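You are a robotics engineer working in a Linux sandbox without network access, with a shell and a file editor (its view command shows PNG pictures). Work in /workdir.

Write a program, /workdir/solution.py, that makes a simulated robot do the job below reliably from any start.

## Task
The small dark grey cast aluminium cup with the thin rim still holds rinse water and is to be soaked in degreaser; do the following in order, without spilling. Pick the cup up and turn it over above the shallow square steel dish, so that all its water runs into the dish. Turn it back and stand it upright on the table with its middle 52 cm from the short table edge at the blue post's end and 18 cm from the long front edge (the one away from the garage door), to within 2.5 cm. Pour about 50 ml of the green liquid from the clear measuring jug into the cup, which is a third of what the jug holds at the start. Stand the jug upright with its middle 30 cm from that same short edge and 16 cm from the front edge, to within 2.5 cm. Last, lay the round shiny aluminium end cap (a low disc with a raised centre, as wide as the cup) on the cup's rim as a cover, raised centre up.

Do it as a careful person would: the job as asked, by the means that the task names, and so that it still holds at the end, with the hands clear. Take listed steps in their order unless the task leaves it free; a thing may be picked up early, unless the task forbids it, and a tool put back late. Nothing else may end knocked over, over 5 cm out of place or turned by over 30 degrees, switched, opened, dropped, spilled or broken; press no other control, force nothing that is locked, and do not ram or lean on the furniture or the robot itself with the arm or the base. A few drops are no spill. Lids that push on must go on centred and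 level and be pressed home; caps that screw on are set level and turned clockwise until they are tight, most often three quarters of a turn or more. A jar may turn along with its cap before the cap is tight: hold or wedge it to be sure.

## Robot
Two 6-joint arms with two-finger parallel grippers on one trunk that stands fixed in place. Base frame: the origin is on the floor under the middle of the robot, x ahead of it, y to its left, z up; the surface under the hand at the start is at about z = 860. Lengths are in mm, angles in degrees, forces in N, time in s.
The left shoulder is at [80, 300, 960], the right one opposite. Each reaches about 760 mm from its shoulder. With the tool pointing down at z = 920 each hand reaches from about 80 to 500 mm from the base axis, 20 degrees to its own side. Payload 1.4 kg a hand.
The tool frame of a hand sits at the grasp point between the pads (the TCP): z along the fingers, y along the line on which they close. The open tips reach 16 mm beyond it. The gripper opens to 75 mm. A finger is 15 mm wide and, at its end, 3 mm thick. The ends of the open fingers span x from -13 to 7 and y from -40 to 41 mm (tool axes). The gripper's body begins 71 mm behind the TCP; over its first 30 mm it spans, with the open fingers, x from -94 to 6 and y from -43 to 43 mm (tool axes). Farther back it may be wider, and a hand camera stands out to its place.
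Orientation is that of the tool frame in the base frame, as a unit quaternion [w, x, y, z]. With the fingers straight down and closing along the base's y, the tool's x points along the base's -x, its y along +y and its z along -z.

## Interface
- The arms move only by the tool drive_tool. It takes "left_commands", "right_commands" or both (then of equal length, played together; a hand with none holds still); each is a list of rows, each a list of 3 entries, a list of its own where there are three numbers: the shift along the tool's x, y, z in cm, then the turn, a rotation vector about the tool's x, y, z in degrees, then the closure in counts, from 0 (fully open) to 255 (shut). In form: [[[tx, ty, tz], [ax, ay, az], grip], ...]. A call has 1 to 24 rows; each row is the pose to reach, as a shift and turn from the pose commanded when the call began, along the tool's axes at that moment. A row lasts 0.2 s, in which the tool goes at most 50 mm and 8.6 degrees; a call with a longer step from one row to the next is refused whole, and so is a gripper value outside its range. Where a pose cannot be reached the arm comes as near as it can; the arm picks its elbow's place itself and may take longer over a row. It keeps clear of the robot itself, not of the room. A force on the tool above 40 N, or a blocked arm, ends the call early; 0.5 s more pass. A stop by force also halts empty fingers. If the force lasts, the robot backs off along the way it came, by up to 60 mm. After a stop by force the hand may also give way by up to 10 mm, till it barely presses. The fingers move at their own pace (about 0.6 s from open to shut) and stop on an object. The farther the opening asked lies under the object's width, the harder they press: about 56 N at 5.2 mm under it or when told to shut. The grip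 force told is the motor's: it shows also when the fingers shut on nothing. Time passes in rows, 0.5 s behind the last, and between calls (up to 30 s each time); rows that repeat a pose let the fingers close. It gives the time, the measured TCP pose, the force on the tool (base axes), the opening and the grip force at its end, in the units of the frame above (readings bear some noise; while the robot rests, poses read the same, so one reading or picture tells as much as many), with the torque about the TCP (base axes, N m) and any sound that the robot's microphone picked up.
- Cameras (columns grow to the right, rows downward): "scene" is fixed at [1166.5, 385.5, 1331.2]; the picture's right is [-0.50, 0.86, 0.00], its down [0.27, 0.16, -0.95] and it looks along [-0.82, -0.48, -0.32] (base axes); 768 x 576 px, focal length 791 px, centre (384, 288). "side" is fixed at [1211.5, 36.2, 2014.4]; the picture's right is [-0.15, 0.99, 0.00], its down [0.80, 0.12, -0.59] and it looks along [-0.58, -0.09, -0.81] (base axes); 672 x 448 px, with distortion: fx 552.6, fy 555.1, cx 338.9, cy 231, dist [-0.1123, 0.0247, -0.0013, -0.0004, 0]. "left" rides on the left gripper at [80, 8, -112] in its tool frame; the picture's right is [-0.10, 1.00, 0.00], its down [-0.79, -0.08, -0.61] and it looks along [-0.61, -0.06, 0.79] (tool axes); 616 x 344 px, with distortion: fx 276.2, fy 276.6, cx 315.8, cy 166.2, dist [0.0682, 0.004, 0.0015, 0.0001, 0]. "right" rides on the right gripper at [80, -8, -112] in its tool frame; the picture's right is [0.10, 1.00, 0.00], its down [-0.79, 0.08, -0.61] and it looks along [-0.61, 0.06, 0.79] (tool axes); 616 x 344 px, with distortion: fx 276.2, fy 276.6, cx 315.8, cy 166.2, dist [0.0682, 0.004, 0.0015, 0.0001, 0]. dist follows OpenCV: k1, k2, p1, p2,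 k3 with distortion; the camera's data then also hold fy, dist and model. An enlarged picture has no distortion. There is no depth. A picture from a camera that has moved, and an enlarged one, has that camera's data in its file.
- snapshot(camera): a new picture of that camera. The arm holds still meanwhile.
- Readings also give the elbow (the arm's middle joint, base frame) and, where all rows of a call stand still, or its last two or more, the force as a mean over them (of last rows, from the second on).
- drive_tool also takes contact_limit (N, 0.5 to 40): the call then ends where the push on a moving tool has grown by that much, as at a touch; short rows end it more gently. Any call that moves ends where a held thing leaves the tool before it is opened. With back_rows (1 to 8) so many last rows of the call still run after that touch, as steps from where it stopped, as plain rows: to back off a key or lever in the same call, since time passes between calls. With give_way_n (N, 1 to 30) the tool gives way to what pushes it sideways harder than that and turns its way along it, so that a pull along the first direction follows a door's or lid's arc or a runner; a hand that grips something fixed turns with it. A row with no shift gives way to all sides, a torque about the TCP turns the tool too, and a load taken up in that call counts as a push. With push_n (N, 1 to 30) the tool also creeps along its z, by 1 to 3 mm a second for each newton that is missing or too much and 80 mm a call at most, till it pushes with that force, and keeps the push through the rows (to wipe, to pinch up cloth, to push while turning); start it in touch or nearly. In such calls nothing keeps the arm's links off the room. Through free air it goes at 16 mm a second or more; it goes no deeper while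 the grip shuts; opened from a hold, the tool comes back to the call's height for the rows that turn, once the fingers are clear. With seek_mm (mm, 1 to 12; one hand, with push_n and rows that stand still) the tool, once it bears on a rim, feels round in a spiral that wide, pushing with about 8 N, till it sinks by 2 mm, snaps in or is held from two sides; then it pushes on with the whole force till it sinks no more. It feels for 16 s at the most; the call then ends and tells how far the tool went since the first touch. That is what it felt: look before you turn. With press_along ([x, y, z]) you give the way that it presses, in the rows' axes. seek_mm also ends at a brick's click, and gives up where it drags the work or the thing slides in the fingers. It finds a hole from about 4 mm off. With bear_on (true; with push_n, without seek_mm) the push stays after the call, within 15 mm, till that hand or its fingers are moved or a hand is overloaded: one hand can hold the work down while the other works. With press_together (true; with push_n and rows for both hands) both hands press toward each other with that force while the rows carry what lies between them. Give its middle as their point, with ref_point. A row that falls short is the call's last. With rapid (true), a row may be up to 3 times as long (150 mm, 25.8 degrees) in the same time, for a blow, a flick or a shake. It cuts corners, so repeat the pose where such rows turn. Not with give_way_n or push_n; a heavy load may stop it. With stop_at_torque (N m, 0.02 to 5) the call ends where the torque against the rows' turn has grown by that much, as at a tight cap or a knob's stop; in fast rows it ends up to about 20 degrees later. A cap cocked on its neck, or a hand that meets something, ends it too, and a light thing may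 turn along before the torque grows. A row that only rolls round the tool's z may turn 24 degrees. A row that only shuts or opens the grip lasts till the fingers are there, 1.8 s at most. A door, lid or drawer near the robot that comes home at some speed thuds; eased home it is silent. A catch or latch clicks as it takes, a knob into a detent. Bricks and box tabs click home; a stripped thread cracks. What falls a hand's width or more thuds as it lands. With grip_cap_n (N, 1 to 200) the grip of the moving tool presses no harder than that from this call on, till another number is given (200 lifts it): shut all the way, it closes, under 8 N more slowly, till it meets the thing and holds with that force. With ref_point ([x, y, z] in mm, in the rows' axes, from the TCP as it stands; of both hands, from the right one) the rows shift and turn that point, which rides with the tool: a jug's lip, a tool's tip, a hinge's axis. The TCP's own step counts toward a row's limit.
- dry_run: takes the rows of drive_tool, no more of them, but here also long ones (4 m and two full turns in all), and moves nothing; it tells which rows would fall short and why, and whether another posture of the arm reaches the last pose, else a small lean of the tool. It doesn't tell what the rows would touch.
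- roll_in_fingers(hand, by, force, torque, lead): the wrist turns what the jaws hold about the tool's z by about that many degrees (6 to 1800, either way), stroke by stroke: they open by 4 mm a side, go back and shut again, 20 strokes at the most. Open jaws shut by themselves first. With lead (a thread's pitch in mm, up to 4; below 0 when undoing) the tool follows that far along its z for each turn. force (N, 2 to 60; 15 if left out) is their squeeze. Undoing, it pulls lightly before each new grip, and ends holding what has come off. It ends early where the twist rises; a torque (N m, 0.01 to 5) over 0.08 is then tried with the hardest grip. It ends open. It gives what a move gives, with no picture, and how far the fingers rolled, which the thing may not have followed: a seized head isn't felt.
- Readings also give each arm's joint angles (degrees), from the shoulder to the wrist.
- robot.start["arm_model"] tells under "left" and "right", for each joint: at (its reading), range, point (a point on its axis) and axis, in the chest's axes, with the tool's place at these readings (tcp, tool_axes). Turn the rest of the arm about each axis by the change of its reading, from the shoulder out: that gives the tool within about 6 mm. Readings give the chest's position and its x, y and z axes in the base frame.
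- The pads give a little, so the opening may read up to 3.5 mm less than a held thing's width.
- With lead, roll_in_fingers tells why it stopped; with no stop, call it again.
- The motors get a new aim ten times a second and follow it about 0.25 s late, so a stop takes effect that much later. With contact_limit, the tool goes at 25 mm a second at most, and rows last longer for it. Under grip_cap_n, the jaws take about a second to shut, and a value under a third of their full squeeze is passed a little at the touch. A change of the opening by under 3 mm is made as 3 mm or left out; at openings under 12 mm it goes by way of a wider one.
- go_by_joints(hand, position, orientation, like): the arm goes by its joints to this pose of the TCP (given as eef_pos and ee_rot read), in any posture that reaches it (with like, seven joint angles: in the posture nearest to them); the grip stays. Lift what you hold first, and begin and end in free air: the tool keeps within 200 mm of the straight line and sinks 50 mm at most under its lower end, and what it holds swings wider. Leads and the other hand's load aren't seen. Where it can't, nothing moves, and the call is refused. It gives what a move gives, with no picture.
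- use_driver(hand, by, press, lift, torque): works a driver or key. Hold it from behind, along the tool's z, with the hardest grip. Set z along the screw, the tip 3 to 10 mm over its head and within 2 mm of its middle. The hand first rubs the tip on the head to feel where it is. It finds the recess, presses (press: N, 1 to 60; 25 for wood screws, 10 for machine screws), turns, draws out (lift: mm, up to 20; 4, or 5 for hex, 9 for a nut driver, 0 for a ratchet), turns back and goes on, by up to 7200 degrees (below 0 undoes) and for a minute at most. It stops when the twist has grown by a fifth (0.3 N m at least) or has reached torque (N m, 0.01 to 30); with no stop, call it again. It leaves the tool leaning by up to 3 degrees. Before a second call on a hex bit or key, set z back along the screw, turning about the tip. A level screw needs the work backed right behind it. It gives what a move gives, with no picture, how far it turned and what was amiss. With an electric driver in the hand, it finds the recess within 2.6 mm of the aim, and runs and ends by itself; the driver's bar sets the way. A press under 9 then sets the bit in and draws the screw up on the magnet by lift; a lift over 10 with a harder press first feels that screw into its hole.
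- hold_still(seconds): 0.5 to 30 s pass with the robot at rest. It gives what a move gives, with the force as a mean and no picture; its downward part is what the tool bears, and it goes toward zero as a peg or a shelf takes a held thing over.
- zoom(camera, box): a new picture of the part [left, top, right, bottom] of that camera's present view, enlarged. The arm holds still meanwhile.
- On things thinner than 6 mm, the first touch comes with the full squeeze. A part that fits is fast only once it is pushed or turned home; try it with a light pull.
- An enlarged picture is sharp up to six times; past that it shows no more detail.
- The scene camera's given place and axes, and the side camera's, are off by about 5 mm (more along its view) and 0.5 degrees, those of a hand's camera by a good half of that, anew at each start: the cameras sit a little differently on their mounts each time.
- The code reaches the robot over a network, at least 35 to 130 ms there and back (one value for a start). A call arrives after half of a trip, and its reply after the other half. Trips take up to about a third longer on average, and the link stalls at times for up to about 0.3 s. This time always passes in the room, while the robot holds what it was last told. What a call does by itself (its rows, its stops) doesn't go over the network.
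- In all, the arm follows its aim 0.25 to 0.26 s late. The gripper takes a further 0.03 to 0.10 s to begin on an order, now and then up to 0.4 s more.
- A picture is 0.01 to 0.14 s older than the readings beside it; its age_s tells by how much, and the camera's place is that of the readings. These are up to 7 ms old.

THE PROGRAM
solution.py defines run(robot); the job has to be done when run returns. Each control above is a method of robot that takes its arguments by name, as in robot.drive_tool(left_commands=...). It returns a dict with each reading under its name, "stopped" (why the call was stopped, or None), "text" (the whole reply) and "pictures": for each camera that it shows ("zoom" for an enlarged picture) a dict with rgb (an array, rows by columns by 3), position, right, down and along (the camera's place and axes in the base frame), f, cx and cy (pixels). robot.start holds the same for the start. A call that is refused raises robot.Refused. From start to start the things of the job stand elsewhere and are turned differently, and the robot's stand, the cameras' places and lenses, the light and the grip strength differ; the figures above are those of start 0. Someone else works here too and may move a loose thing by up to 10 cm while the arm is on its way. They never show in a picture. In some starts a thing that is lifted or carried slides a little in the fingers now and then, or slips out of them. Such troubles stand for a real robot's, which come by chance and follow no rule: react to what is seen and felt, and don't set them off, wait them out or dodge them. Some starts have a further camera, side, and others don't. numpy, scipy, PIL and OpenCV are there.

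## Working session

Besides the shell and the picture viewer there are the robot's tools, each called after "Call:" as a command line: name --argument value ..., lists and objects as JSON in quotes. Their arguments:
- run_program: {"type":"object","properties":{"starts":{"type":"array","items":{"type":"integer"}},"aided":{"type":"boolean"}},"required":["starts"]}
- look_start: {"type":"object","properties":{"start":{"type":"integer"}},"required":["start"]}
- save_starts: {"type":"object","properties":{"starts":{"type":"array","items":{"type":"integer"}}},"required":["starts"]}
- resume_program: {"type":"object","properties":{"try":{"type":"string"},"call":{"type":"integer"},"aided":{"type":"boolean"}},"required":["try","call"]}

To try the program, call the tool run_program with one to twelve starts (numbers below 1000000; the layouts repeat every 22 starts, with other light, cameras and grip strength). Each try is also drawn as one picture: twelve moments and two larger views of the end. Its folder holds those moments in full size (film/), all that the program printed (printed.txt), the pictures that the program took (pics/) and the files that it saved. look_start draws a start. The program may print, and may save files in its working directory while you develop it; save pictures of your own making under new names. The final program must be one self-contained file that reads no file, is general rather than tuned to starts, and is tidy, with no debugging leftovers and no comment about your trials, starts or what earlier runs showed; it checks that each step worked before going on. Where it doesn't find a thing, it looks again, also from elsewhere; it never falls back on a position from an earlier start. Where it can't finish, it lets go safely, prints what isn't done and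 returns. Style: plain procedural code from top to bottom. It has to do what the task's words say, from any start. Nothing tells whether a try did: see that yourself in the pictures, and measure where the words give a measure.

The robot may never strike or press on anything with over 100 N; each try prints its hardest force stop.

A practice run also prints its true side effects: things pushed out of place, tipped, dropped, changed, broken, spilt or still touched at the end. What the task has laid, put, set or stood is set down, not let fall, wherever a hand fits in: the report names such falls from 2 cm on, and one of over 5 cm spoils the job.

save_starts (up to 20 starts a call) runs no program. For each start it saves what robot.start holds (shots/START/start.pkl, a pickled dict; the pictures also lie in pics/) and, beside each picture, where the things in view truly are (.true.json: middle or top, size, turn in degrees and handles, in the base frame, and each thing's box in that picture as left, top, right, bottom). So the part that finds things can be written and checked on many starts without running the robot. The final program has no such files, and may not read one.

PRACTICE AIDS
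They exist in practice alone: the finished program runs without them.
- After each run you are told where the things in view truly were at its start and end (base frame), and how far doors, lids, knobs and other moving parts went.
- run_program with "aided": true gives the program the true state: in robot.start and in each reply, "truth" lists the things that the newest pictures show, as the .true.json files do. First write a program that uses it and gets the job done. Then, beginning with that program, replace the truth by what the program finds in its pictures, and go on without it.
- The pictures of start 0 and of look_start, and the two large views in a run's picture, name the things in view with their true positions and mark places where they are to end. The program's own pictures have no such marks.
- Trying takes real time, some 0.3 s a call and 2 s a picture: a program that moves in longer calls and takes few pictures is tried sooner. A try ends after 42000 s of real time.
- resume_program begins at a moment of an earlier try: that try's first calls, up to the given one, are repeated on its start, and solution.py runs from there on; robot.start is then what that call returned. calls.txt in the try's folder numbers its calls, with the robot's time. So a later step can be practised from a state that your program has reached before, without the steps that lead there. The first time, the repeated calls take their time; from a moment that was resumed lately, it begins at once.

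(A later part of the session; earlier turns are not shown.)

```bash
cd /workdir/dev && cat src/30_see.py src/40_find.py
```

```text
# ---------------------------------------------------------------- pictures

def camera_pose(picture):
    axes = np.array([picture["right"], picture["down"], picture["along"]]).T
    return np.array(picture["position"], float), Rotation.from_matrix(axes).as_matrix()


def eye_pose(shot, errors=None):
    """The camera's true pose when the picture was taken."""
    errors = errors_of(shot["hand"]) if errors is None else errors
    mount = shifted(arms[shot["hand"]]["mount"], errors[..., 6:9])
    return compose(corrected(shot["hand"], shot["tool"], errors), mount)


def pixels(shot, points):
    """Where points given in the camera's frame show in the picture."""
    depth = np.maximum(points[..., 2], 1)
    x, y = points[..., 0] / depth, points[..., 1] / depth
    if "dist" in shot:
        k1, k2, p1, p2, k3 = shot["dist"]
        r2 = np.minimum(x * x + y * y, 4)
        gain = 1 + r2 * (k1 + r2 * (k2 + r2 * k3))
        x, y = (x * gain + 2 * p1 * x * y + p2 * (r2 + 2 * x * x),
                y * gain + 2 * p2 * x * y + p1 * (r2 + 2 * y * y))
    return np.stack([shot["cx"] + shot["f"] * x, shot["cy"] + shot.get("fy", shot["f"]) * y], -1)


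def project(shot, points):
    position, axes = eye_pose(shot)
    return pixels(shot, (points - position) @ axes)


def rays(shot, places):
    """Unit vectors, in the camera's frame, through places in the picture."""
    flat = (places - [shot["cx"], shot["cy"]]) / [shot["f"], shot.get("fy", shot["f"])]
    if "dist" in shot:
        flat = cv2.undistortPoints(flat[:, None], np.eye(3), np.asarray(shot["dist"], float))[:, 0]
    return unit(np.c_[flat, np.ones(len(flat))])


def sample(image, places):
    """An image's values at many places; zero outside it."""
    flat = np.clip(places - 0.5, -9, 9000).astype(np.float32).reshape(-1, places.shape[-2], 2)
    values = cv2.remap(image, flat[..., 0], flat[..., 1], cv2.INTER_LINEAR)
    return values.reshape(places.shape[:-1] + image.shape[2:])


def open_view(shot):
    """A mask that is 1 where neither hand hides the view."""
    position, axes = shifted(arms[shot["hand"]]["mount"], errors_of(shot["hand"])[6:9])
    pad = shot["opening"] / 2
    profile = [(16, -6, 4), (-15, -27, 9), (-36, -48, 16), (-58, -94, 27), (-72, -94, 27)]
    blocks = [[(x, y, z) for x in (-94, 12) for y in (-50, 50) for z in (-58, -100)]]
    for side in (-1, 1):
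        for pair in zip(profile, profile[1:]):
            blocks.append([(x, side * y, z) for z, back, thick in pair
                           for x in (back, 8) for y in (pad, pad + thick)])
    mask = np.ones(shot["rgb"].shape[:2], np.uint8)
    for block in blocks:
        corners = pixels(shot, (np.array(block, float) - position) @ axes)
        cv2.fillConvexPoly(mask, cv2.convexHull(corners.astype(np.int32)), 0)
    position, axes = eye_pose(shot)
    for centre, radius in zip((shot["other arm"][0] - position) @ axes, shot["other arm"][1]):
        if centre[2] > 0.5 * length(centre):
            place = np.clip(pixels(shot, centre), -9000, 9000).astype(int).tolist()
            cv2.circle(mask, place, int(radius * shot["f"] / centre[2]), 0, -1)
    size = 2 * int(shot["f"] / 90) + 1
    return cv2.erode(mask, np.ones((size, size), np.uint8)).astype(np.float32)


def shoot(hand, box=None):
    """A new picture from a hand camera, or an enlarged part of one."""
    if box is None:
        picture = link["robot"].snapshot(camera=hand)["pictures"][hand]
    else:
        picture = link["robot"].zoom(camera=hand, box=box)["pictures"]["zoom"]
    tool = compose(camera_pose(picture), inverse(arms[hand]["mount"]))
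    other = arm_balls(OTHER[hand], true_pose(OTHER[hand]), opening(OTHER[hand]))
    return {**picture, "hand": hand, "tool": tool, "opening": opening(hand), "other arm": other, "fields": {}}


def enlarge(shot, points, margin):
    """An enlarged picture of some points, or the picture itself if they are out of view."""
    places, size = project(shot, points), shot["rgb"].shape[1::-1]
    extra = margin * shot["f"] / length(points.mean(0) - eye_pose(shot)[0])
    low, high = np.clip(places.min(0) - extra, 0, size), np.clip(places.max(0) + extra, 0, size)
    if (high - low).min() < 20:
        return shot
    return shoot(shot["hand"], [int(value) for value in (*low, *high)])


def edge_field(shot, blur, masked=True):
    """Per pixel: the doubled direction of the edge times its strength, the strength, the mask."""
    if (blur, masked) not in shot["fields"]:
        image = cv2.GaussianBlur(np.log(shot["rgb"].astype(np.float32) + 30), (0, 0), blur)
        gx, gy = cv2.Sobel(image, -1, 1, 0) * blur / 8, cv2.Sobel(image, -1, 0, 1) * blur / 8
        a, b = (gx * gx - gy * gy).mean(2), 2 * (gx * gy).mean(2)
        power = np.hypot(a, b) + 1e-12
        mask = open_view(shot) if masked else np.ones_like(power)
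        strength = mask * np.sqrt(power) / (np.sqrt(power) + 0.012) * power / (power + 9e-6)
        field = np.dstack([strength * a / power, strength * b / power, strength, mask])
        shot["fields"][blur, masked] = field.astype(np.float32)
    return shot["fields"][blur, masked]


def support(shot, outline, pose, blur, masked=True):
    """How well an outline lies on edges, at poses in the camera's frame; also how much is in view."""
    turned = np.swapaxes(pose[1], -1, -2)
    points = pose[0][..., None, :] + outline[:, :3] @ turned
    places = pixels(shot, points)
    along = unit(pixels(shot, points + outline[:, 3:] @ turned) - places)
    a, b, strength, seen = np.moveaxis(sample(edge_field(shot, blur, masked), places), -1, 0)
    u, v = along[..., 0], along[..., 1]
    agreement = np.maximum(-(a * (u * u - v * v) + 2 * b * u * v) / (strength + 1e-6), 0)
    return (strength * (agreement ** 4 - 0.19) / 0.81).mean(-1), seen.mean(-1)


def maximise(score, doubt, tries, rounds=12):
    """Cross-entropy search round zero. The score is told whether the search is still coarse."""
    random = np.random.default_rng(0)
    centre = best = np.zeros(len(doubt))
    spread = np.diag(np.asarray(doubt, float) ** 2)
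    for step in range(rounds):
        samples = random.multivariate_normal(centre, spread, tries, method="eigh", check_valid="ignore")
        samples[0] = best
        elite = samples[np.argsort(-score(samples, centre, step < rounds // 3))[:max(12, tries // 14)]]
        best, centre = elite[0], elite[:4].mean(0)
        spread = 0.2 * spread + 0.8 * (elite - centre).T @ (elite - centre) / len(elite)
    return best


def fit(shot, shape, pose, doubt, tries=1000, masked=True, pivot=(0, 0, 0)):
    """Fit an outline near a pose, with so much doubt in its shift (base axes) and turn (own axes).

    Gives the pose, the support of the part in view and the share that is in view.
    """
    eye = eye_pose(shot)
    fine = 1.2 if shot["f"] > 400 else 0.8

    def moved(change):
        axes = pose[1] @ turn(change[..., 3:])
        return pose[0] + change[..., :3] + (pose[1] - axes) @ pivot, axes

    def judge(change, centre, blur):
        outline = shape(compose(inverse(moved(centre)), eye)[0])
        total, seen = support(shot, outline, compose(inverse(eye), moved(change)), blur, masked)
        return total / (seen + 0.05) * 1.05, seen

    def score(change, centre, coarse):
        value, seen = judge(change, centre, 2.5 * fine if coarse else fine)
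        return value * np.sqrt(seen) - 0.004 * ((change / np.maximum(doubt, 1e-6)) ** 2).sum(-1)

    best = maximise(score, doubt, tries)
    value, seen = judge(best[None], best, fine)
    return moved(best), value[0], seen[0]


# ---------------------------------------------------------------- outlines
# An outline is a list of points with their tangents, as seen from an eye in the thing's frame.

def curve(points):
    return np.c_[points, unit(np.gradient(points, axis=0))]


def stroke(start, end, count):
    return curve(np.linspace(start, end, count))


def ring(eye, radius, height, count, first=-180, last=180):
    """Part of a level circle; its angles count from the side that faces the eye."""
    angles = azimuth_of(eye) + first + (np.arange(count) + 0.5) * (last - first) / count
    return np.c_[radius * level(angles) + height * Z, level(angles + 90)]


def flanks(eye, low, high, count):
    """The two side lines of a cone between two (radius, height) pairs."""
    radius = low[0] + (high[0] - low[0]) * (eye[2] - low[1]) / (high[1] - low[1])
    half = np.degrees(np.arccos(np.clip(radius / length(eye[:2]), -1, 1)))
    sides = level(azimuth_of(eye) + np.array([half, -half]))
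    return np.vstack([stroke(low[0] * s + low[1] * Z, high[0] * s + high[1] * Z, count) for s in sides])


def cup_outline(eye):
    elevation = np.degrees(np.arctan2(eye[2] - 5, length(eye[:2])))
    lean = np.radians(np.clip(elevation, 0, 90))
    heel = (31, 10) if 7 * np.sin(lean) > 10 * np.cos(lean) else (24, 0.3)
    sides = [flanks(eye, (31, 12), (31, 54), 12), ring(eye, *heel, 10, -55, 55)]
    if eye[2] < 60:
        return np.vstack(sides + [ring(eye, 31, 54.7, 22, -75, 75)])
    return np.vstack(sides + [ring(eye, 31, 54.7, 36), ring(eye, 28, 55, 36)])


def cap_outline(eye):
    return np.vstack([ring(eye, 31, 1, 28, -88, 88), ring(eye, 30.8, 4.3, 4, 90, 115),
                      ring(eye, 30.8, 4.3, 4, -115, -90), ring(eye, 22.6, 8.1, 18, -85, 85),
                      ring(eye, 20.7, 14.9, 18, 100, 260), ring(eye, 21, 12.9, 10, -85, 85),
                      flanks(eye, (22.6, 9), (22.6, 12), 3)])


def dish_outline(eye):
    side = np.vstack([stroke([59, -46, 12], [59, 46, 12], 14),
                      curve([47, 47, 12] + 12 * level(np.array([20.0, 45, 70])))])
    return np.vstack([np.c_[side[:, :3] @ quarter, side[:, 3:] @ quarter]
                      for quarter in about(Z, [0, 90, 180, 270])])


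def handle_outline(eye):
    bend = np.radians(np.linspace(15, 90, 6))
    spine = curve(np.vstack([np.linspace([-93.7, 0, 36], [-96.8, 0, 113], 16),
                             np.c_[-76.8 - 20 * np.cos(bend), 0 * bend, 113 + 20 * np.sin(bend)],
                             [[-66, 0, 133]]]))
    normal = np.cross(spine[:, 3:], spine[:, :3] - eye)
    flat = np.cross(spine[:, 3:], Y)
    u, v = 5.6 * (normal * flat).sum(1)[:, None], 11 * normal[:, 1:2]
    side = np.c_[(5.6 * u * flat + 11 * v * Y) / np.hypot(u, v), 0 * flat]
    return np.vstack([spine + side, spine - side])


def jug_outline(eye):
    angles = np.arange(-180.0, 180, 6)
    rim = curve((59.6 + 10.5 * np.exp(-(angles / 20) ** 2))[:, None] * level(angles) + 145 * Z)
    marks = [curve((50.6 + 0.0685 * z) * level(np.linspace(70, 84 - 8 * (step % 2), 3 - step % 2)) + (z + side) * Z)
             for step, z in enumerate(SCALE_MARKS) for side in (-0.9, 0.9)]
    return np.vstack(marks + [rim, flanks(eye, (50.9, 5), (57.75, 105), 20), flanks(eye, (48.5, 5), (55.35, 105), 10),
                              ring(eye, 50.6, 0.5, 20, -80, 80), ring(eye, 48.6, 3.6, 12, -75, 75),
                              handle_outline(eye)])


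def finger_outline(eye):
    lines = [((7, 40.9, 14), (7.1, 45.6, -12), 10), ((-4.4, 37.5, 14), (-31.6, 37.5, -22), 10),
             ((5.5, 37.5, 16), (-3.4, 37.5, 16), 4), ((7, 38.5, 16), (7, 40.5, 16), 3)]
    return np.vstack([stroke(np.multiply(start, [1, side, 1]), np.multiply(end, [1, side, 1]), count)
                      for start, end, count in lines for side in (-1, 1)])


OUTLINES = {"cup": cup_outline, "cap": cap_outline, "dish": dish_outline, "jug": jug_outline}


# ---------------------------------------------------------------- learning the arms' errors

def learn(rows, surprise, noise):
    """Kalman update: rows @ (change of the unknowns) = surprise, with that noise covariance."""
    cov = belief["cov"]
    gain = cov @ rows.T @ np.linalg.inv(rows @ cov @ rows.T + noise)
    cov = cov - gain @ rows @ cov
    belief.update(mean=belief["mean"] + gain @ surprise, cov=(cov + cov.T) / 2)


def loosen(hand, doubt):
    belief["cov"][SLOTS[hand], SLOTS[hand]] += np.diag(np.asarray(doubt, float) ** 2)


def sensitivity(shot, point):
    """How a point that rides with the camera shifts, and the camera turns, with each unknown."""
    errors = errors_of(shot["hand"])
    eye, nudged = eye_pose(shot), eye_pose(shot, errors + 0.1 * np.eye(12))
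    rows = np.zeros((6, len(belief["mean"])))
    rows[:3, SLOTS[shot["hand"]]] = (nudged[0] + nudged[1] @ (eye[1].T @ (point - eye[0])) - point).T
    rows[3:, SLOTS[shot["hand"]]] = turn_vector(nudged[1] @ eye[1].T).T
    return rows[:3] / 0.1, rows[3:] / 0.1


def straight_lines(shot):
    """Per straight edge in view: the normal of its plane of sight, its middle ray, its length."""
    grey = cv2.cvtColor(shot["rgb"], cv2.COLOR_RGB2GRAY)
    found = cv2.createLineSegmentDetector(cv2.LSD_REFINE_STD, 0.8).detect(grey)[0]
    ends = np.zeros((0, 2, 2)) if found is None else found.reshape(-1, 2, 2).astype(float) + 0.5
    sizes = length(ends[:, 1] - ends[:, 0])
    if (sizes > 15).sum() < 4:
        return np.zeros((0, 3)), np.zeros((0, 3)), np.zeros(0)
    kept = (sizes > 15) & (sample(open_view(shot), ends.mean(1)) > 0.5)
    first, second = rays(shot, ends[:, 0])[kept], rays(shot, ends[:, 1])[kept]
    return unit(np.cross(first, second)), unit(first + second), sizes[kept]


def line_doubt(sizes):
    return np.hypot(np.radians(0.25), 0.5 / sizes * np.sqrt(20 / sizes))


def square_up_roughly(shots):
    """Find the turn of the camera that makes most lines in like views run along the room's axes."""
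    steps = np.arange(-7, 7.1, 0.7)
    swings = np.stack(np.meshgrid(steps, steps, steps), -1).reshape(-1, 3)
    votes = -((swings / 3) ** 2).sum(1)
    for shot in shots:
        normals, _, sizes = straight_lines(shot)
        tool = corrected(shot["hand"], shot["tool"], errors_of(shot["hand"]))[1]
        miss = np.abs(tool @ turn(swings) @ tool.T @ eye_pose(shot)[1] @ normals.T).min(1)
        votes += np.exp(-0.5 * (miss / np.hypot(line_doubt(sizes), 0.01)) ** 2) @ np.sqrt(sizes)
    learn(sensitivity(shots[-1], shots[-1]["tool"][0])[1], tool @ swings[votes.argmax()], 0.4 * np.eye(3))


def square_up(shot):
    """Refine the arm's errors from the lines that run along the room's axes."""
    loosen(shot["hand"], ARM_DRIFT)
    normals, middles, sizes = straight_lines(shot)
    axes = eye_pose(shot)[1]
    rows = sensitivity(shot, shot["tool"][0])[1]
    prior = np.linalg.inv(rows @ belief["cov"] @ rows.T + 0.1 * np.eye(3))
    swing = np.zeros(3)
    for width in (5, 4, 3, 2, 2, 1.5, 1.5, 1.5):
        turned = (turn(swing) @ axes).T
        nearest = np.eye(3)[np.abs(normals @ turned).argmin(1)]
        miss = (normals @ turned * nearest).sum(1)
        doubt = line_doubt(sizes) * np.sqrt(1 - np.minimum((middles @ turned * nearest).sum(1) ** 2, 0.8))
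        weight = 1 / doubt ** 2 / (1 + (miss / (width * doubt)) ** 2) ** 2
        slope = np.radians(np.cross(normals @ turned, nearest))
        evidence = (slope.T * weight) @ slope
        pull = (slope.T * weight) @ (slope @ swing - miss)
        swing = np.linalg.solve(evidence + prior, pull)
    noise = np.linalg.inv(evidence + 1e-3 * np.eye(3))
    learn(rows, noise @ pull, 2 * noise + 0.02 * np.eye(3))


def look(hand):
    shot = shoot(hand)
    square_up(shot)
    return shot


def learn_mount(shots):
    """Find where the camera sits on its mount from where the open fingers show."""
    hand = shots[0]["hand"]
    steady = np.median([shot["rgb"] for shot in shots], axis=0).astype(np.uint8)
    shot = dict(shots[0], rgb=steady, fields={})
    tool = corrected(hand, shot["tool"], errors_of(hand))
    expected = shifted(tool, tool[1] @ FINGER_BIAS)
    pose, quality, _ = fit(shot, finger_outline, expected, [4, 4, 4, 0, 0, 0], 1500, masked=False)
    if quality > 0.5:
        rows = np.zeros((3, len(belief["mean"])))
        rows[:, SLOTS[hand]] = np.eye(12)[6:9]
        learn(rows, tool[1].T @ (expected[0] - pose[0]), np.eye(3))


def forget(name, foot):
    """Start a thing's place anew: it is about there, but not tied to anything else."""
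    slot = SLOTS[name]
    belief["cov"][slot, :] = belief["cov"][:, slot] = 0
    belief["cov"][slot, slot] = 100.0 ** 2 * np.eye(2)
    belief["mean"][slot] = foot[:2]


def learn_place(name, shot, pose):
    """Take in a sighting of a thing that stands on the table."""
    sight = pose[0] - eye_pose(shot)[0]
    noise = (0.3 + 0.004 * length(sight)) ** 2 * np.eye(3) + 0.012 ** 2 * np.outer(sight, sight)
    rows = sensitivity(shot, pose[0])[0]
    rows[:2, SLOTS[name]] = -np.eye(2)
    surprise = foot_of(name) - pose[0]
    if name not in headings or surprise @ np.linalg.solve(rows @ belief["cov"] @ rows.T + noise, surprise) > 16:
        forget(name, pose[0])
    learn(rows, foot_of(name) - pose[0], noise)
    headings[name] = azimuth_of(pose[1][:, 0])


# ---------------------------------------------------------------- finding things

def greenness(shot):
    if "green" not in shot["fields"]:
        image = np.log(cv2.GaussianBlur(shot["rgb"].astype(np.float32), (0, 0), 1) + 12)
        shot["fields"]["green"] = image @ np.float32([-0.7, 1, -0.3])
    return shot["fields"]["green"]


def find_corner(shots):
    """Find the table's front edge together with the short edge at which it ends on the left."""
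    def edge_support(start, end, shifts):
        outline = stroke(start, end, int(length(end - start) / 4))
        total, seen = np.sum([support(shot, outline, compose(inverse(eye_pose(shot)), (shifts, np.eye(3))), 0.8)
                              for shot in shots], axis=0)
        return total / (seen + 0.3)

    fronts = np.arange(200.0, 700)[:, None] * X + TABLE * Z
    marks, best = edge_support(-400 * Y, 400 * Y, fronts), (1.0, None)
    for _ in range(4):
        front = fronts[marks.argmax()]
        corners = front + np.arange(200.0, 900)[:, None] * Y
        ends = (marks.max() + edge_support(5 * X, 250 * X, corners)
                + edge_support(-80 * Y, 0 * Y, corners) - edge_support(0 * Y, 80 * Y, corners))
        if ends.max() > best[0]:
            best = ends.max(), corners[ends.argmax()]
        marks[length(fronts - front) < 15] = -1
    if best[1] is not None:
        forget("corner", best[1])
    return best[1] is not None


def likeness(shot, name, feet, heading):
    """How much a picture looks as if the thing stood at each of many places; how much is in view."""
    eye = eye_pose(shot)
    if name == "jug":
        circles = np.vstack([radius * level(np.arange(0.0, 360, 20)) for radius in (20, 42, 75)])
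        places = project(shot, feet[:, None] + circles + 12 * Z)
        seen = sample(open_view(shot), places).reshape(-1, 3, 18)
        green = (seen * sample(greenness(shot), places).reshape(-1, 3, 18)).sum(2) / (seen.sum(2) + 1e-6)
        share = seen.mean(2).min(1)
        return share * np.minimum(4 * (green[:, :2].mean(1) - green[:, 2]), 1), share
    facing = np.full(len(feet), heading) if name == "dish" else azimuth_of(eye[0] - feet)
    outline = OUTLINES[name](np.array([1.2, 0, 1]) * (eye[0][2] - TABLE))
    return support(shot, outline, compose(inverse(eye), (feet, about(Z, facing))), 1.2)


def candidates(shots, name):
    """The likeliest poses of a thing on the front part of the table, best first."""
    step = 7.0 if name in ("dish", "jug") else 3.5
    grid = np.meshgrid(np.arange(20, 340, step), np.arange(-1050, -20, step), [0])
    feet, found, poses = foot_of("corner") + np.stack(grid, -1).reshape(-1, 3), [], []
    in_view = [(sample(open_view(shot), project(shot, feet)[:, None])[:, 0] > 0.5)
               & (length(feet - eye_pose(shot)[0]) < 750) for shot in shots]
    for heading in np.arange(0.0, 90, 7.5) if name == "dish" else [90.0]:
        sums = np.zeros((2, len(feet)))
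        for shot, near in zip(shots, in_view):
            if near.any():
                sums[:, near] += likeness(shot, name, feet[near], heading)
        found.append(np.c_[sums[0] / (sums[1] + 0.5), feet, np.full(len(feet), heading)])
    found = np.vstack(found)
    for other in headings:
        found = found[length(found[:, 1:4] - foot_of(other)) > 50]
    for _ in range(4):
        best = found[found[:, 0].argmax()]
        poses.append((best[1:4], about(Z, best[4])))
        found = found[length(found[:, 1:4] - best[1:4]) > 40]
    return poses


def watch(hand, point, facing=None, elevation=45, distance=340, floor=180, keep_off=None):
    """Bring a hand to where its camera sees a point, as nearly as possible from the wished side."""
    facing = bearing(hand, point) if facing is None else facing
    choices = (range(-40, 41, 10), (-18, -11, -5, 0, 5), (0, 50, 100, 170, 250), range(-80, 81, 20), (-28, 0, 28))
    changes = np.stack(np.meshgrid(*choices), -1).reshape(-1, 5)
    azimuth, elevation, distance, spin, aside = (changes + [facing, elevation, distance, 0.0, 0]).T
    line = tool_axes(azimuth, 90 - elevation)
    axes = line @ about(Z, spin) @ about(X, aside) @ about(Y, 19)
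    tools = point - distance[:, None] * line[..., 2] - axes @ arms[hand]["mount"][0], axes
    room = np.min([joints_for(hand, tools)[1], hand_gap(hand, tools, opening(hand)) - 20,
                   tools[0][:, 2] - TABLE - floor, foot_of("corner")[0] + 240 - tools[0][:, 0]], axis=0)
    if keep_off:
        room = np.minimum(room, gap_to_balls(*arm_balls(hand, tools, opening(hand)), keep_off) - 25)
    cost = np.abs(changes) @ [0.2, 0, 0.04, 0.03, 0.15] + 0.06 * changes[:, 1] ** 2
    best = (8 * np.minimum(room, 6) - cost).argmax()
    if room[best] < 0:
        raise Trouble(f"the {hand} camera has no clear view")
    travel(hand, (tools[0][best], axes[best]))


def jug_heading(shot, foot):
    """The heading at which the jug's handle and spout lie best on edges."""
    eye = eye_pose(shot)
    poses = [(foot, axes) for axes in about(Z, np.arange(0.0, 360, 2))]
    marks = [support(shot, jug_outline(compose(inverse(pose), eye)[0]), compose(inverse(eye), pose), 1.5)[0]
             for pose in poses]
    return poses[int(np.argmax(marks))][1]


def sight(hand, name, expected=None, doubt=5.0):
    """Look closely at a thing that should be standing at about that pose, and learn its place."""
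    pose = expected or pose_of(name)
    close = enlarge(look(hand), hull_points(name, pose), 8 + 2 * doubt)
    if name == "jug" and expected:
        foot = fit(close, jug_outline, pose, [doubt, doubt, 2, 0, 0, 0], 1000)[0][0]
        pose, doubt = (foot, jug_heading(close, foot)), 3
    spin = 4 if name in ("dish", "jug") else 0
    pose, quality, seen = fit(close, OUTLINES[name], pose, [doubt, doubt, 3, 0, 0, spin], 1000)
    if quality < GOOD_FIT[name] or seen < 0.45:
        return False
    learn_place(name, close, pose)
    return True


def tour(hand, views):
    shots = []
    for view in views:
        travel(hand, polar_pose(hand, *view))
        shots.append(shoot(hand))
    return shots


def search(hand, name, shots=()):
    """Look closely at the likeliest places for a thing, and from other views if it is not there."""
    headings.pop(name, None)
    for views in (VIEWS[hand], MORE_VIEWS):
        shots = shots or tour(hand, views)
        for pose in candidates(shots, name):
            watch(hand, pose[0])
            if sight(hand, name, pose, 8):
                return
        shots = ()
    raise Trouble(f"the {name} cannot be found")


def confirm(hand, name):
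    """Check from above that a thing stands at its known place, and search for it if not."""
    if name in headings:
        watch(hand, foot_of(name))
        if sight(hand, name) or sight(hand, name, pose_of(name), 15):
            return
    search(hand, name)


def survey():
    """Learn the arms' errors, the table's edges and the places of all things."""
    shots = {}
    for hand in HANDS:
        rise(hand)
    for hand in HANDS:
        shots[hand] = tour(hand, VIEWS[hand])
        square_up_roughly(shots[hand])
        learn_mount(shots[hand])
        for shot in shots[hand]:
            square_up(shot)
    shots = shots["left"] + shots["right"]
    if not (find_corner(shots) or find_corner(shots + tour("left", MORE_VIEWS))):
        raise Trouble("the table's corner cannot be found")
    for name, hand in WATCHER.items():
        search(hand, name, shots)
        if hand == "left":
            travel(hand, polar_pose(hand, *PARKED))
```

```bash
cd /workdir/dev && cat src/50_hold.py src/60_pour.py; cat x4.py hooks.py
```

```text
# ---------------------------------------------------------------- picking up and setting down

def held_pose(hand):
    return compose(true_pose(hand), arms[hand]["load"][1])


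def holding(hand, pose):
    """The tool's pose that brings the held thing to a pose."""
    return compose(pose, inverse(arms[hand]["load"][1]))


def check_seat(hand):
    """Measure how the held thing sits in the fingers; the other hand's camera sees the jug."""
    name = arms[hand]["load"][0]
    if not HELD[name][0] < opening(hand) < HELD[name][1]:
        raise Trouble(f"the {name} is not between the fingers")
    shot = look(OTHER[hand] if name == "jug" else hand)
    expected = held_pose(hand)
    close = enlarge(shot, expected[0] + HEIGHT[name] / 2 * expected[1][:, 2], VIEW_RADIUS[name])
    for doubt in (2.5, 7):
        pose, quality, _ = fit(close, OUTLINES[name], expected, [doubt] * 5 + [doubt * (name == "jug")], 1500)
        if quality > GOOD_FIT[name]:
            arms[hand]["load"] = name, compose(inverse(true_pose(hand)), pose)
            return
    raise Trouble(f"the {name} does not sit well in the fingers")


def grasp_on(name, pitch):
    """The tool's pose in the thing's own frame when it grips it."""
    axes = tool_axes(-90 if name == "jug" else 0, pitch)
    if name == "cap":
        return np.array([2.0, 0, -2]) - apply(axes, [7, 0, 16]), axes
    return np.broadcast_to([-95.0, -4, 72] if name == "jug" else [0, 0, 38.0], axes.shape[:-1]), axes


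def ease(hand, pose, width, skip=(), backs=(0, 40, 80, 120)):
    """How much room the hand has on its straight way to a pose, in the joints and on the table."""
    poses = [shifted(pose, 8 * Z - back * pose[1][..., 2]) for back in backs]
    return np.min([np.minimum(2 * joints_for(hand, each)[1], hand_gap(hand, each, width, skip))
                   for each in poses], axis=0)


def plan_grasp(hand, name, destination):
    """The best pitch and heading for gripping a thing that has to go to that destination."""
    pitches = np.array(PITCHES[name], float)[:, None]
    sides = np.arange(-45.0, 46, 5)
    grasp = grasp_on(name, pitches + 0 * sides)
    facing = bearing(hand, foot_of(name)) + sides if name != "jug" else headings[name] + 0 * sides
    room = ease(hand, compose((foot_of(name), about(Z, facing)), grasp), WIDE[name], (name,))
    facing_there = bearing(hand, destination) + sides + (90 if name == "jug" else 0)
    there = compose((destination, about(Z, facing_there)), grasp)
    room = np.minimum(room, ease(hand, there, WIDE[name], (name, "cup"), (0, 40)).max(1)[:, None])
    merit = np.minimum(room, 14) - 0.05 * np.abs(sides) - 0.1 * np.abs(pitches - pitches[0])
    row, column = np.unravel_index(merit.argmax(), merit.shape)
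    if room[row, column] < -3:
        raise Trouble(f"there is no room to grip the {name}")
    return pitches[row, 0], facing[column]


def pick_up(hand, name, destination):
    pitch, facing = plan_grasp(hand, name, destination)
    grasp = grasp_on(name, pitch)
    set_grip(hand, WIDE[name])
    for back in (120, 55, 0):
        upright = about(Z, headings[name] if name == "jug" else facing)
        tool = compose((foot_of(name), upright), grasp)
        pose = shifted(tool, 5 * Z * (name == "cap") - back * tool[1][:, 2])
        if back == 120:
            travel(hand, pose)
        else:
            go_straight(hand, pose, 0.5)
        settle(hand)
        if (back or name != "jug") and not sight(hand, name):
            raise Trouble(f"the {name} is not where it was")
    if name == "cap":
        go_straight(hand, compose((foot_of(name), upright), grasp), 0.1)
    set_grip(hand, 0)
    arms[hand]["load"] = name, compose(inverse(true_pose(hand)), (foot_of(name), upright))
    if name == "jug":
        watch(OTHER[hand], foot_of(name) + 80 * Z, None, 35, 400)
    check_seat(hand)
    progress.pop(name + " raised", None)
    go_straight(hand, shifted(aimed_pose(hand), 20 * Z), 0.2)
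    loosen(hand, LOAD_DOUBT[name] * np.array([0, 0.3, 0.3, 1, 1, 1, 0, 0, 0, 0, 0, 0]))
    settle(hand)
    check_seat(hand)


def plan_landing(hand, foot, skip=()):
    """The axes with which the held thing is best set down there."""
    name = arms[hand]["load"][0]
    sides = np.arange(-45.0, 46, 5)
    facing = sides + (headings[name] if name == "jug" else bearing(hand, foot))
    room = ease(hand, holding(hand, (foot, about(Z, facing))), WIDE[name], skip, (0, 40, 80))
    return about(Z, facing[(np.minimum(room, 14) - 0.05 * np.abs(sides)).argmax()])


def let_go(hand):
    name, pose = arms[hand]["load"][0], held_pose(hand)
    set_grip(hand, min(opening(hand) + 5, 75))
    set_grip(hand, WIDE[name])
    arms[hand]["load"] = None
    forget(name, pose[0])
    headings[name] = azimuth_of(pose[1][:, 0])
    tool = aimed_pose(hand)
    go_straight(hand, shifted(tool, 4 * Z - 60 * tool[1][:, 2]), 0.4)


def set_down(hand, foot):
    name = arms[hand]["load"][0]
    upright = plan_landing(hand, foot)
    travel(hand, holding(hand, (foot + 25 * Z, upright)), CARRY_PACE)
    if name == "jug":
        watch(OTHER[hand], foot + 80 * Z, None, 35, 400)
    for height in (25, 10):
        go_straight(hand, holding(hand, (foot + height * Z, upright)), 0.2)
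        settle(hand)
        check_seat(hand)
    go_straight(hand, holding(hand, (foot - 3 * Z, upright)), 0.08)
    relax(hand)
    let_go(hand)


# ---------------------------------------------------------------- pouring
# A way of tipping is a dict: the rim point, the direction, and the rim point's place at each tilt.

def tipped(lip, place, direction, tilt):
    """The pose of a vessel tipped towards a direction, with a point of its rim held at a place."""
    axes = turn(level(direction + 90) * np.asarray(tilt)[..., None]) @ about(Z, direction - azimuth_of(lip))
    return place - apply(axes, lip), axes


def lowest_way(hand, lip, direction, tilts, spots, heights):
    """The way on which the lip stays lowest over the spots, for as many tilts as the arm has room."""
    name = arms[hand]["load"][0]
    vessel = tipped(lip, spots[:, None] + heights[:, None] * Z, direction, tilts[:, None] + 0 * heights)
    tool = holding(hand, vessel)
    spare = joints_for(hand, tool)[1]
    free = (spare > 2) & (hand_gap(hand, tool, opening(hand)) > 10) & (thing_gap(name, vessel) > 12)
    count = int(np.cumprod(free.any(1)).sum())
    lowest = free.argmax(1)[:count]
    return {"lip": lip, "direction": direction, "tilts": tilts[:count],
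            "places": spots[:count] + heights[lowest, None] * Z, "spare": spare[np.arange(count), lowest]}


def plan_emptying(hand):
    """The way on which the cup turns farthest, low over the dish."""
    def merit(way):
        return 10 * len(way["tilts"]) - 0.3 * way["places"][4:11, 2].mean()

    tilts = np.arange(0.0, 151, 10)
    ways = [lowest_way(hand, 30 * level(side) + HEIGHT["cup"] * Z, bearing(hand, foot_of("dish")) + swing, tilts,
                       foot_of("dish") + 0 * tilts[:, None], np.arange(35.0, 170, 6))
            for side in (-30.0, -40, -50, -60) for swing in (-65, -75, -85, -95, -105)]
    ways = [way for way in ways if 110 in way["tilts"]]
    if not ways:
        raise Trouble("the cup cannot be turned over above the dish")
    return max(ways, key=merit)


def plan_pouring(hand, directions):
    """The way on which the jug starts beside the cup and its spout comes low over it."""
    def merit(way):
        return min(way["spare"].min(), 20) - way["places"][-4:, 2].mean() - 0.3 * way["places"][:, 2].mean()

    tilts = np.arange(0.0, 86, 5)
    short = np.interp(tilts, [0, 45], [42, 6])[:, None]
    ways = [lowest_way(hand, SPOUT, direction, tilts, foot_of("cup") - short * level(direction),
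                       np.arange(70.0, 240, 3)) for direction in directions]
    ways = [way for way in ways if 80 in way["tilts"]]
    if not ways:
        raise Trouble("the jug cannot be brought over the cup")
    return max(ways, key=merit)


def tipping(hand, way, first, last):
    """The tool's poses on a way of tipping, from one tilt to another."""
    angles = np.linspace(first, last, 2 + int(abs(last - first) / 2))
    places = np.array([np.interp(angles, way["tilts"], values) for values in way["places"].T]).T
    return holding(hand, tipped(way["lip"], places, way["direction"], angles))


def tipped_pose(hand, way, tilt):
    position, axes = tipping(hand, way, tilt, tilt)
    return position[0], axes[0]
def goal_of(n): return foot_of('corner')+[GOALS[n][0],-GOALS[n][1],0]
def report():
    say('corner',foot_of('corner')[:2]-(np.array(TRUTH[NAMES['tab']]['top'][:2])+[-135,790]),*[f"{n} {(foot_of(n)-tpose(n)[0])[:2].round(1)}" for n in headings])
def run(robot):
    set_up(Tap(robot))
    try:
        survey(); report(); h='right'
        pick_up(h,'cup',goal_of('cup')); status(h,'picked')
        way=plan_emptying(h); say('plan',way['lip'],way['direction'],way['tilts'][-1],way['places'][:,2]-TABLE)
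        travel(h,tipped_pose(h,way,0),CARRY_PACE); settle(h); watch('left',foot_of('dish')); sight('left','dish'); check_seat(h); status(h,'over dish')
        marks=[0,35,60,80,100,way['tilts'][-1]]
        for a,b in zip(marks,marks[1:]):
            take_up_slack(h,0.6); follow(h,tipping(h,way,a,b),0.4 if b<40 or a>95 else 0.2); status(h,f'tilt {b}'); extra('scene',foot_of('dish')+40*Z,110,'empty'); enlarge(shoot('left'),foot_of('dish')+40*Z,100)
        link['robot'].hold_still(seconds=3)
        follow(h,tipping(h,way,marks[-1],0),0.8); settle(h); check_seat(h)
        travel('left',polar_pose('left',*PARKED))
        set_down(h,goal_of('cup')); sight(h,'cup'); report(); confirm(h,'dish'); confirm(h,'cup')
        h='left'
        pick_up(h,'jug',goal_of('jug')); status(h,'picked'); travel('right',polar_pose('right',*PARKED))
        way=plan_pouring(h,bearing(h,foot_of('cup'))+np.arange(40.,121,10)); say('plan',way['direction'],way['spare'].min(),way['places'][:,2]-TABLE)
        travel(h,tipped_pose(h,way,0),CARRY_PACE); settle(h)
        watch('right',foot_of('cup')+55*Z,way['direction']+70,48,300,100,room_taken(h,tuple(a[::6] for a in tipping(h,way,0,80)))); status('right'); say('eye',eye_pose(look('right'))[0]-foot_of('cup'))
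        sight('right','cup'); tilt=0
        for t in (0,35,52,59):
            follow(h,tipping(h,way,tilt,t),0.4 if t<40 else 0.2); tilt=t; settle(h); check_seat(h); status(h,f'tilt {t}'); way=plan_pouring(h,[way['direction']])
        go_straight(h,tipped_pose(h,way,tilt),0.1); settle(h); check_seat(h); shot=look('right')
        for t in [60,62,64,65,66,67,68,69,70,71,72]:
            take_up_slack(h,0.5); follow(h,tipping(h,way,tilt,t),0.05); tilt=t
            link['robot'].hold_still(seconds=1.5); enlarge(shot,foot_of('cup')+45*Z,45); status(h,f'tilt {t}')
            if t in (68,71): extra('scene',foot_of('cup')+60*Z,90,'pour')
        follow(h,tipping(h,way,tilt,50),0.3); link['robot'].hold_still(seconds=2); enlarge(shot,foot_of('cup')+45*Z,45)
        follow(h,tipping(h,way,50,0),0.4); settle(h); check_seat(h); status(h,'back'); enlarge(shot,foot_of('cup')+45*Z,45); travel('right',polar_pose('right',*PARKED))
        set_down(h,goal_of('jug')+7*Y); tr('jug'); sight(h,'jug'); confirm(h,'jug'); travel(h,polar_pose(h,*PARKED))
        h='right'; confirm(h,'cup'); confirm(h,'cap')
        pick_up(h,'cap',foot_of('cup')+55*Z); status(h,'picked')
        up=plan_landing(h,foot_of('cup')+55*Z,('cup',))
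        travel(h,holding(h,(foot_of('cup')+85*Z,up)),CARRY_PACE); settle(h); check_seat(h); sight(h,'cup')
        go_straight(h,holding(h,(foot_of('cup')+63*Z,up)),0.2); settle(h); check_seat(h); sight(h,'cup'); status(h,'above')
        go_straight(h,holding(h,(foot_of('cup')+52*Z,up)),0.08); enlarge(shoot(h),foot_of('cup')+55*Z,50); status(h,'down')
        let_go(h); progress['cap raised']=55; sight(h,'cap'); watch(h,foot_of('cap')); sight(h,'cap'); report(); travel(h,polar_pose(h,*PARKED))
    except Trouble as e: say('TROUBLE',e); print(e)
    finally: dump()


# ======== development hooks
import pickle, copy
LOG=[]; TRUTH={}
NAMES=dict(cup='cast filter bowl',dish='square weighing dish',jug='measuring jug',cap='round bearing end cap',tab='table front strip')
class Tap:
    def __init__(s,robot): s.robot=robot; s.start=robot.start; s.Refused=robot.Refused; s.n=0; s.see(robot.start)
    def see(s,r):
        for t in r.get('truth') or []: TRUTH[t['name']]=t
    def __getattr__(s,k):
        def call(**kw):
            r=getattr(s.robot,k)(**kw); s.n+=1; s.see(r)
            if r.get('heard'): say('heard',r['heard'])
            if r.get('stopped'): say('stopped',r['stopped'])
            return r
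        return call
OUT=open('dev.txt','w')
def say(*a):
    f=lambda v: str(np.round(v,1).tolist()) if isinstance(v,np.ndarray) else f'{v:.2f}' if isinstance(v,(float,np.floating)) else str(v)
    print(f"[{link['robot'].n} {link['readings'].get('time_s')}]",*map(f,a),file=OUT,flush=True)
def tpose(n):
    t=TRUTH[NAMES[n]]; p=np.array(t['centre'],float); p[2]-=HEIGHT[n]/2; yaw=t['yaw']+(180 if n=='jug' else 0)
    if n=='jug': p+=15*level(float(yaw))
    return p,about(Z,yaw)
def snap_state(): return copy.deepcopy(dict(arms=arms,belief=belief,headings=headings,progress=progress,truth=TRUTH,readings={k:v for k,v in link['readings'].items() if k not in('pictures','text','truth','arm_model')}))
_shoot=shoot
def shoot(hand,box=None):
    k=_shoot(hand,box); import sys
    LOG.append(dict(shot={a:b for a,b in k.items() if a!='fields'},box=box,state=snap_state(),call=link['robot'].n,tag='/'.join(sys._getframe(i).f_code.co_name for i in (3,2,1))))
    k['index']=len(LOG)-1
    return k
_fit=fit
def fit(shot,shape,pose,doubt,*a,**kw):
    r=_fit(shot,shape,pose,doubt,*a,**kw)
    if 'index' in shot: LOG[shot['index']].setdefault('fits',[]).append((shape.__name__,compose(inverse(eye_pose(shot)),r[0]),r[1],r[2]))
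    say(' fit',shot.get('index'),shape.__name__[:-8],'at',r[0][0],'moved',r[0][0]-pose[0],turn_vector(r[0][1]@pose[1].T),'q',r[1],'seen',r[2])
    return r
def extra(cam,centre,radius,tag):
    pics=link['robot'].start['pictures']
    if cam not in pics: return
    c=pics[cam]; P,R=camera_pose(c); v=(centre-P)@R; uv=pixels(c,v); s=radius*c['f']/v[2]; size=c['rgb'].shape[1::-1]
    lo,hi=np.clip(uv-s,0,size),np.clip(uv+s,0,size)
    if (hi-lo).min()<12: return
    p=link['robot'].zoom(camera=cam,box=[int(x) for x in (*lo,*hi)])['pictures']['zoom']
    LOG.append(dict(shot=p,box=1,state=snap_state(),call=link['robot'].n,tag=tag+cam))
def status(hand,tag=''):
    r=link['readings']; a=aimed_pose(hand); t=true_pose(hand)
    say(tag,hand,'tcp',t[0],'err',t[0]-a[0],turn_vector(t[1]@a[1].T),'slack',arms[hand]['slack'],'F',r[hand+'_contact_force'],'T',r[hand+'_ft_torque'],'open',opening(hand),r[hand+'_finger_force'])
    if arms[hand]['load']:
        n,seat=arms[hand]['load']; p=compose(t,seat); say('     ',n,'est',p[0],'tilt',tilt_of(p[1]),'truth',{k:v for k,v in TRUTH.get(NAMES[n],{}).items() if k not in('name','size')},'est centre',p[0]+p[1]@[-15*(n=='jug'),0,HEIGHT[n]/2])
def dump(): pickle.dump(dict(log=LOG,start=link['robot'].start,truth=TRUTH),open('log.pkl','wb'))
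def revive(robot,run,index):
    D=pickle.load(open(f'/workdir/runs/{run}/log.pkl','rb')); st=D['log'][index]['state']
    t=Tap(robot); t.start=D['start']; t.n=D['log'][index]['call']; link.update(robot=t,readings=st['readings'])
    arms.update(st['arms']); belief.update(st['belief']); headings.update(st['headings']); progress.update(st['progress']); TRUTH.update(st['truth'])
def tr(n):
    t=TRUTH[NAMES[n]]; say('   true',n,*[t.get(k) for k in('centre','yaw','tilt','handles')])
def tsurvey(hands=HANDS):
    for h in HANDS: rise(h)
    for n in SOLIDS:
        if NAMES[n] not in TRUTH: link['robot'].snapshot(camera='right')
        p,R=tpose(n); forget(n,p); headings[n]=azimuth_of(R[:,0])
    t=TRUTH[NAMES['tab']]['top']; forget('corner',np.array([t[0]-135,t[1]+790]))
    for h in hands:
        shots=[]
        for v in [(0,320,250,30),(32,350,250,30),(0,220,200,14)]:
            travel(h,polar_pose(h,*v)); shots.append(shoot(h))
        square_up_roughly(shots); learn_mount(shots)
        for k in shots: square_up(k)
        say(h,errors_of(h))
def inhand(h,n,tag):
    link['robot'].snapshot(camera=h)
    t=TRUTH[NAMES[n]]; p,R=true_pose(h); est=compose((p,R),arms[h]['load'][1]) if arms[h]['load'] else None
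    say(tag,'open',opening(h),'tilt',t.get('tilt'),'est',tilt_of(est[1]) if est else '', 'centre in tool',R.T@(np.array(t['centre'])-p),'handle',R.T@(np.array(t['handles'][0])-p) if 'handles' in t else '','z',t['centre'][2],'yaw',t['yaw'])
```

```bash
cd /workdir/dev && cat off.py show.py t_plan.py t_jug.py t_watch.py; ls ../runs; ls ../runs/012_start0 ../runs/012_start0/film; ls ../shots | head -50
```

```text
"""offline helpers: replay logged pictures through the solution's perception"""
import sys,pickle,time; sys.path[:0]=['/tmp/lib','/workdir/dev']
import sol; from sol import *
from tile import tile
np.set_printoptions(suppress=True,linewidth=200,precision=2)
NAMES=dict(cup='cast filter bowl',dish='square weighing dish',jug='measuring jug',cap='round bearing end cap',tab='table front strip')
class Fake:
    def __init__(s,start): s.start=start
def tpose(T,n):
    t=T[NAMES[n]]; p=np.array(t['centre'],float); p[2]=860; yaw=t['yaw']+(180 if n=='jug' else 0)
    if n=='jug': p+=15*level(float(yaw))
    return p,about(Z,yaw)
def tcorner(T): t=T[NAMES['tab']]['top']; return np.array([t[0]-135,t[1]+790])
def old(run,s):
    D=pickle.load(open(f'/workdir/runs/{run}_start{s}/log.pkl','rb')); set_up(Fake(D['start'])); out=[]
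    for l in D['log']:
        if l['cam'] in HANDS:
            h=l['cam']; out.append(dict(l['pic'],hand=h,tool=compose(camera_pose(l['pic']),inverse(arms[h]['mount'])),opening=l['read'][h+'_opening'],fields={},**{'other arm':(np.zeros((0,3)),np.zeros(0))},tag=l['tag'],box=l['box']))
    return D,out
def drawn(shot,items,scale=1,mask=False):
    im=shot['rgb'].copy()
    if mask: im[open_view(shot)<0.5,2]=160
    im=cv2.resize(im,None,fx=scale,fy=scale,interpolation=cv2.INTER_CUBIC)
    for shape,pose in items:
        L=shape(compose(inverse(pose),eye_pose(shot))[0])
        for u,v in project(shot,pose[0]+L[:,:3]@pose[1].T)*scale:
            if abs(u)<1e4 and abs(v)<1e4: cv2.circle(im,(int(u),int(v)),1,(255,0,0),-1)
    return im
"""show.py RUN [ncols width sel...] : list or tile logged pictures with their fits"""
from off import *
def restore(e):
    st=e['state']; arms.clear(); arms.update(st['arms']); belief.update(st['belief']); headings.clear(); headings.update(st['headings']); link['readings']=st['readings']; progress.clear(); progress.update(st.get('progress',{}))
    return {'other arm':(np.zeros((0,3)),np.zeros(0)),**e['shot'],'fields':{}}
def loadlog(run): return pickle.load(open(f'/workdir/runs/{run}/log.pkl','rb'))
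if __name__=='__main__':
    L=loadlog(sys.argv[1])['log']
    if len(sys.argv)==2: print(' '.join(f"{i}:{e['tag']}" for i,e in enumerate(L))); sys.exit()
    ims=[]
    for a in sys.argv[4:]:
        run,_,a=a.rpartition(':'); LL=loadlog(run)['log'] if run else L
        for i,e in enumerate(LL):
            if a==str(i) or (not a[0].isdigit() and a in e['tag']) or ('-' in a and a[0].isdigit() and int(a.split('-')[0])<=i<=int(a.split('-')[1])):
                k=restore(e); im=k['rgb'].copy()
                if 'hand' in k:
                    im=drawn(k,[(getattr(sol,f[0]),compose(eye_pose(k),f[1])) for f in e.get('fits',[]) if hasattr(sol,f[0])])[::-1,::-1].copy()
                cv2.putText(im,f"{i} {e['tag'][-28:]}",(4,18),0,0.6,(255,0,0),2); ims.append(im)
    tile(ims,int(sys.argv[2]),'/tmp/a.png',int(sys.argv[3]))
from off import *
import json,glob
def layout(i):
    st=pickle.load(open(f'/workdir/shots/{i}/start.pkl','rb')); T={}
    for f in glob.glob(f'/workdir/shots/{i}/pics/*.true.json'):
        for t in json.load(open(f))['things']: T[t['name']]=t
    set_up(Fake(st)); link['readings']=dict(st)
    for n in SOLIDS:
        p,R=tpose(T,n); forget(n,p); headings[n]=azimuth_of(R[:,0])
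    forget('corner',tcorner(T))
    for h in HANDS: put(h,polar_pose(h,*PARKED))
    return T
def put(h,pose):
    x,y,z,w=Rotation.from_matrix(pose[1]).as_quat(); link['readings'].update({h+'_eef_pos':pose[0],h+'_ee_rot':[w,x,y,z]}); arms[h]['commanded']=pose
def fdrive(h,j,pace=1): put(h,forward(h,j[-1]))
sol.drive=fdrive
def goal_of(n): return foot_of('corner')+[GOALS[n][0],-GOALS[n][1],0]
def eye(h,p):
    v=compose(true_pose(h),arms[h]['mount'])[0]-p; return f"az{azimuth_of(-v):.0f} el{np.degrees(np.arcsin(v[2]/length(v))):.0f} d{length(v):.0f}"
if __name__=='__main__':
  for i in map(int,sys.argv[1:]) if sys.argv[1:] else range(22):
   o=f'{i}'
   try:
    layout(i); t0=time.time()
    for h in HANDS: [travel(h,polar_pose(h,*v)) for v in VIEWS[h]+MORE_VIEWS+[PARKED]]
    for n,h in WATCHER.items(): watch(h,foot_of(n)); travel(h,polar_pose(h,*PARKED))
    g=plan_grasp('right','cup',goal_of('cup')); arms['right']['load']='cup',inverse(grasp_on('cup',g[0])); link['readings']['right_opening']=62
    w=plan_emptying('right'); o+=f" cup p{g[0]:.0f} | psi {azimuth_of(w['lip']):.0f} d{w['direction']-bearing('right',foot_of('dish')):.0f} max{w['tilts'][-1]:.0f} H{(w['places'][[0,4,6,8,10,-1],2]-TABLE).astype(int)}"
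    put('right',tipped_pose('right',w,0)); watch('left',foot_of('dish')); o+=' '+eye('left',foot_of('dish'))
    for h in HANDS: put(h,polar_pose(h,*PARKED))
    arms['right']['load']=None; forget('cup',goal_of('cup')); link['readings']['right_opening']=75
    g=plan_grasp('left','jug',goal_of('jug')); arms['left']['load']='jug',inverse(grasp_on('jug',g[0])); link['readings']['left_opening']=11
    h='left'; w=plan_pouring(h,bearing(h,foot_of('cup'))+np.arange(40.,121,10)); o+=f" | jug p{g[0]:.0f} d{w['direction']:.0f} s{w['spare'].min():.0f} H{(w['places'][[0,4,8,12,13,14,15],2]-TABLE).astype(int)}"
    put(h,tipped_pose(h,w,0)); watch('right',foot_of('cup')+55*Z,w['direction']+70,48,300,100,room_taken(h,tuple(a[::6] for a in tipping(h,w,0,80)))); o+=' '+eye('right',foot_of('cup')+55*Z)
    for h in HANDS: put(h,polar_pose(h,*PARKED))
    arms['left']['load']=None; forget('jug',goal_of('jug'))
    g=plan_grasp('right','cap',goal_of('cup')+55*Z); o+=f"| cap p{g[0]:.0f} s{g[1]-bearing('right',foot_of('cap')):.0f}"
   except Trouble as e: o+=f' TROUBLE {e}'
   print(o,round(time.time()-t0,1))
from show import *
L=loadlog('012_start3')['log']; ims=[]
for i in (62,64,69,71,73,75,77,94):
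    e=L[i]; k=restore(e); T=e['state']['truth'][NAMES['jug']]; tool=true_pose('left')
    seat0=L[62]['state']['arms']['left']['load'][1]; g=inverse(seat0)[0]
    exp=compose(tool,seat0); o=f"{i} tilt {T['tilt']} prior {(exp[0]+exp[1]@[-15,0,72.5]-T['centre']).round(1)} {tilt_of(exp[1]):.1f} |"
    for d in (2,3):
        pose,q,seen=fit(k,jug_outline,exp,[d,d,d,4,4,4],2000,pivot=g)
        o+=f" c{(pose[0]+pose[1]@[-15,0,72.5]-T['centre']).round(1)} h{(pose[0]+pose[1]@[-95,0,80]-T['handles'][0]).round(1)} t{tilt_of(pose[1]):.1f} q{q:.2f} v{seen:.2f}|"
    print(o); ims.append(drawn(k,[(jug_outline,pose)],1.5,True)[::-1,::-1].copy())
tile(ims[1:7],2,'/tmp/a.png')
for run,i in (('012_start3',9),('012_start0',9),('012_start3',58),('012_start3',60)):
    e=loadlog(run)['log'][i]; k=restore(e); tp=tpose(e['state']['truth'],'jug'); pose,q,seen=fit(k,jug_outline,tp,[5,5,3,0,0,4]); print(i,(pose[0]-tp[0]).round(1),round(q,2),round(seen,2))
from t_plan import *
for i in (0,4,6,16,17):
    layout(i); forget('cup',goal_of('cup')); h='left'
    g=plan_grasp('left','jug',goal_of('jug')); arms['left']['load']='jug',inverse(grasp_on('jug',g[0])); link['readings']['left_opening']=11
    w=plan_pouring(h,bearing(h,foot_of('cup'))+np.arange(40.,121,10)); print(i,w['direction'],(w['places'][:,2]-TABLE).astype(int))
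    put(h,tipped_pose(h,w,0)); off=room_taken(h,tuple(a[::6] for a in tipping(h,w,0,80))); point=foot_of('cup')+55*Z; hand='right'
    C=np.stack(np.meshgrid(np.arange(60,141,20),[35,40,45,50,55],[200,250,300,350,400],np.arange(-100,101,20),[10,21],[-30,-15,0,15,30],indexing='ij'),-1); sh=C.shape[:-1]; C=C.reshape(-1,6).astype(float)
    az,el,d,spin,below,side=C.T; line=tool_axes(az,90-el); axes=line@about(Z,spin)@about(X,side)@about(Y,below)
    tools=point-d[:,None]*line[...,2]-axes@arms[hand]['mount'][0],axes
    R=np.array([joints_for(hand,tools)[1],hand_gap(hand,tools,75)-20,foot_of('corner')[0]+230-tools[0][:,0],gap_to_balls(*arm_balls(hand,tools,75),off)-25])
    for nm,r in (('all',R.min(0)),('no x',R[[0,1,3]].min(0))):
        ok=(r>3).reshape(sh); print(' ',nm,[ (int(C.reshape(sh+(6,))[a,0,0,0,0,0,0]),[ (int(200+50*ok[a,e].any((1,2,3)).argmax()) if ok[a,e].any() else 0) for e in range(5)]) for a in range(sh[0])])
    k=np.where((R.min(0)>3)&(el>=45)&(az>=80))[0]; k=k[np.argsort(d[k]-az[k])][:4]; print(np.c_[C[k],tools[0][k]-[0,0,TABLE],R[:,k].T].round())
003_start0
004_start0
004_start1
004_start5
005_start0
005_start11
005_start16
005_start18
005_start2
005_start3
005_start6
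005_start8
006_start2
007_start16
007_start21
007_start4
008_start16
008_start21
008_start6
009_start2
010_start2
011_start13
011_start3
012_start0
012_start3
012_start6
../runs/012_start0:
calls.txt
dev.txt
film
film.png
log.pkl
pics
printed.txt
solution.py

../runs/012_start0/film:
00_0s.png
01_0s.png
02_6s.png
03_6s.png
04_12s.png
05_12s.png
06_17s.png
07_17s.png
08_24s.png
09_24s.png
10_28s.png
11_28s.png
0
1
10
11
12
13
14
15
16
17
18
19
2
20
21
22
23
24
25
26
27
28
29
3
30
31
32
33
34
35
36
37
38
39
4
5
6
7
8
9
```

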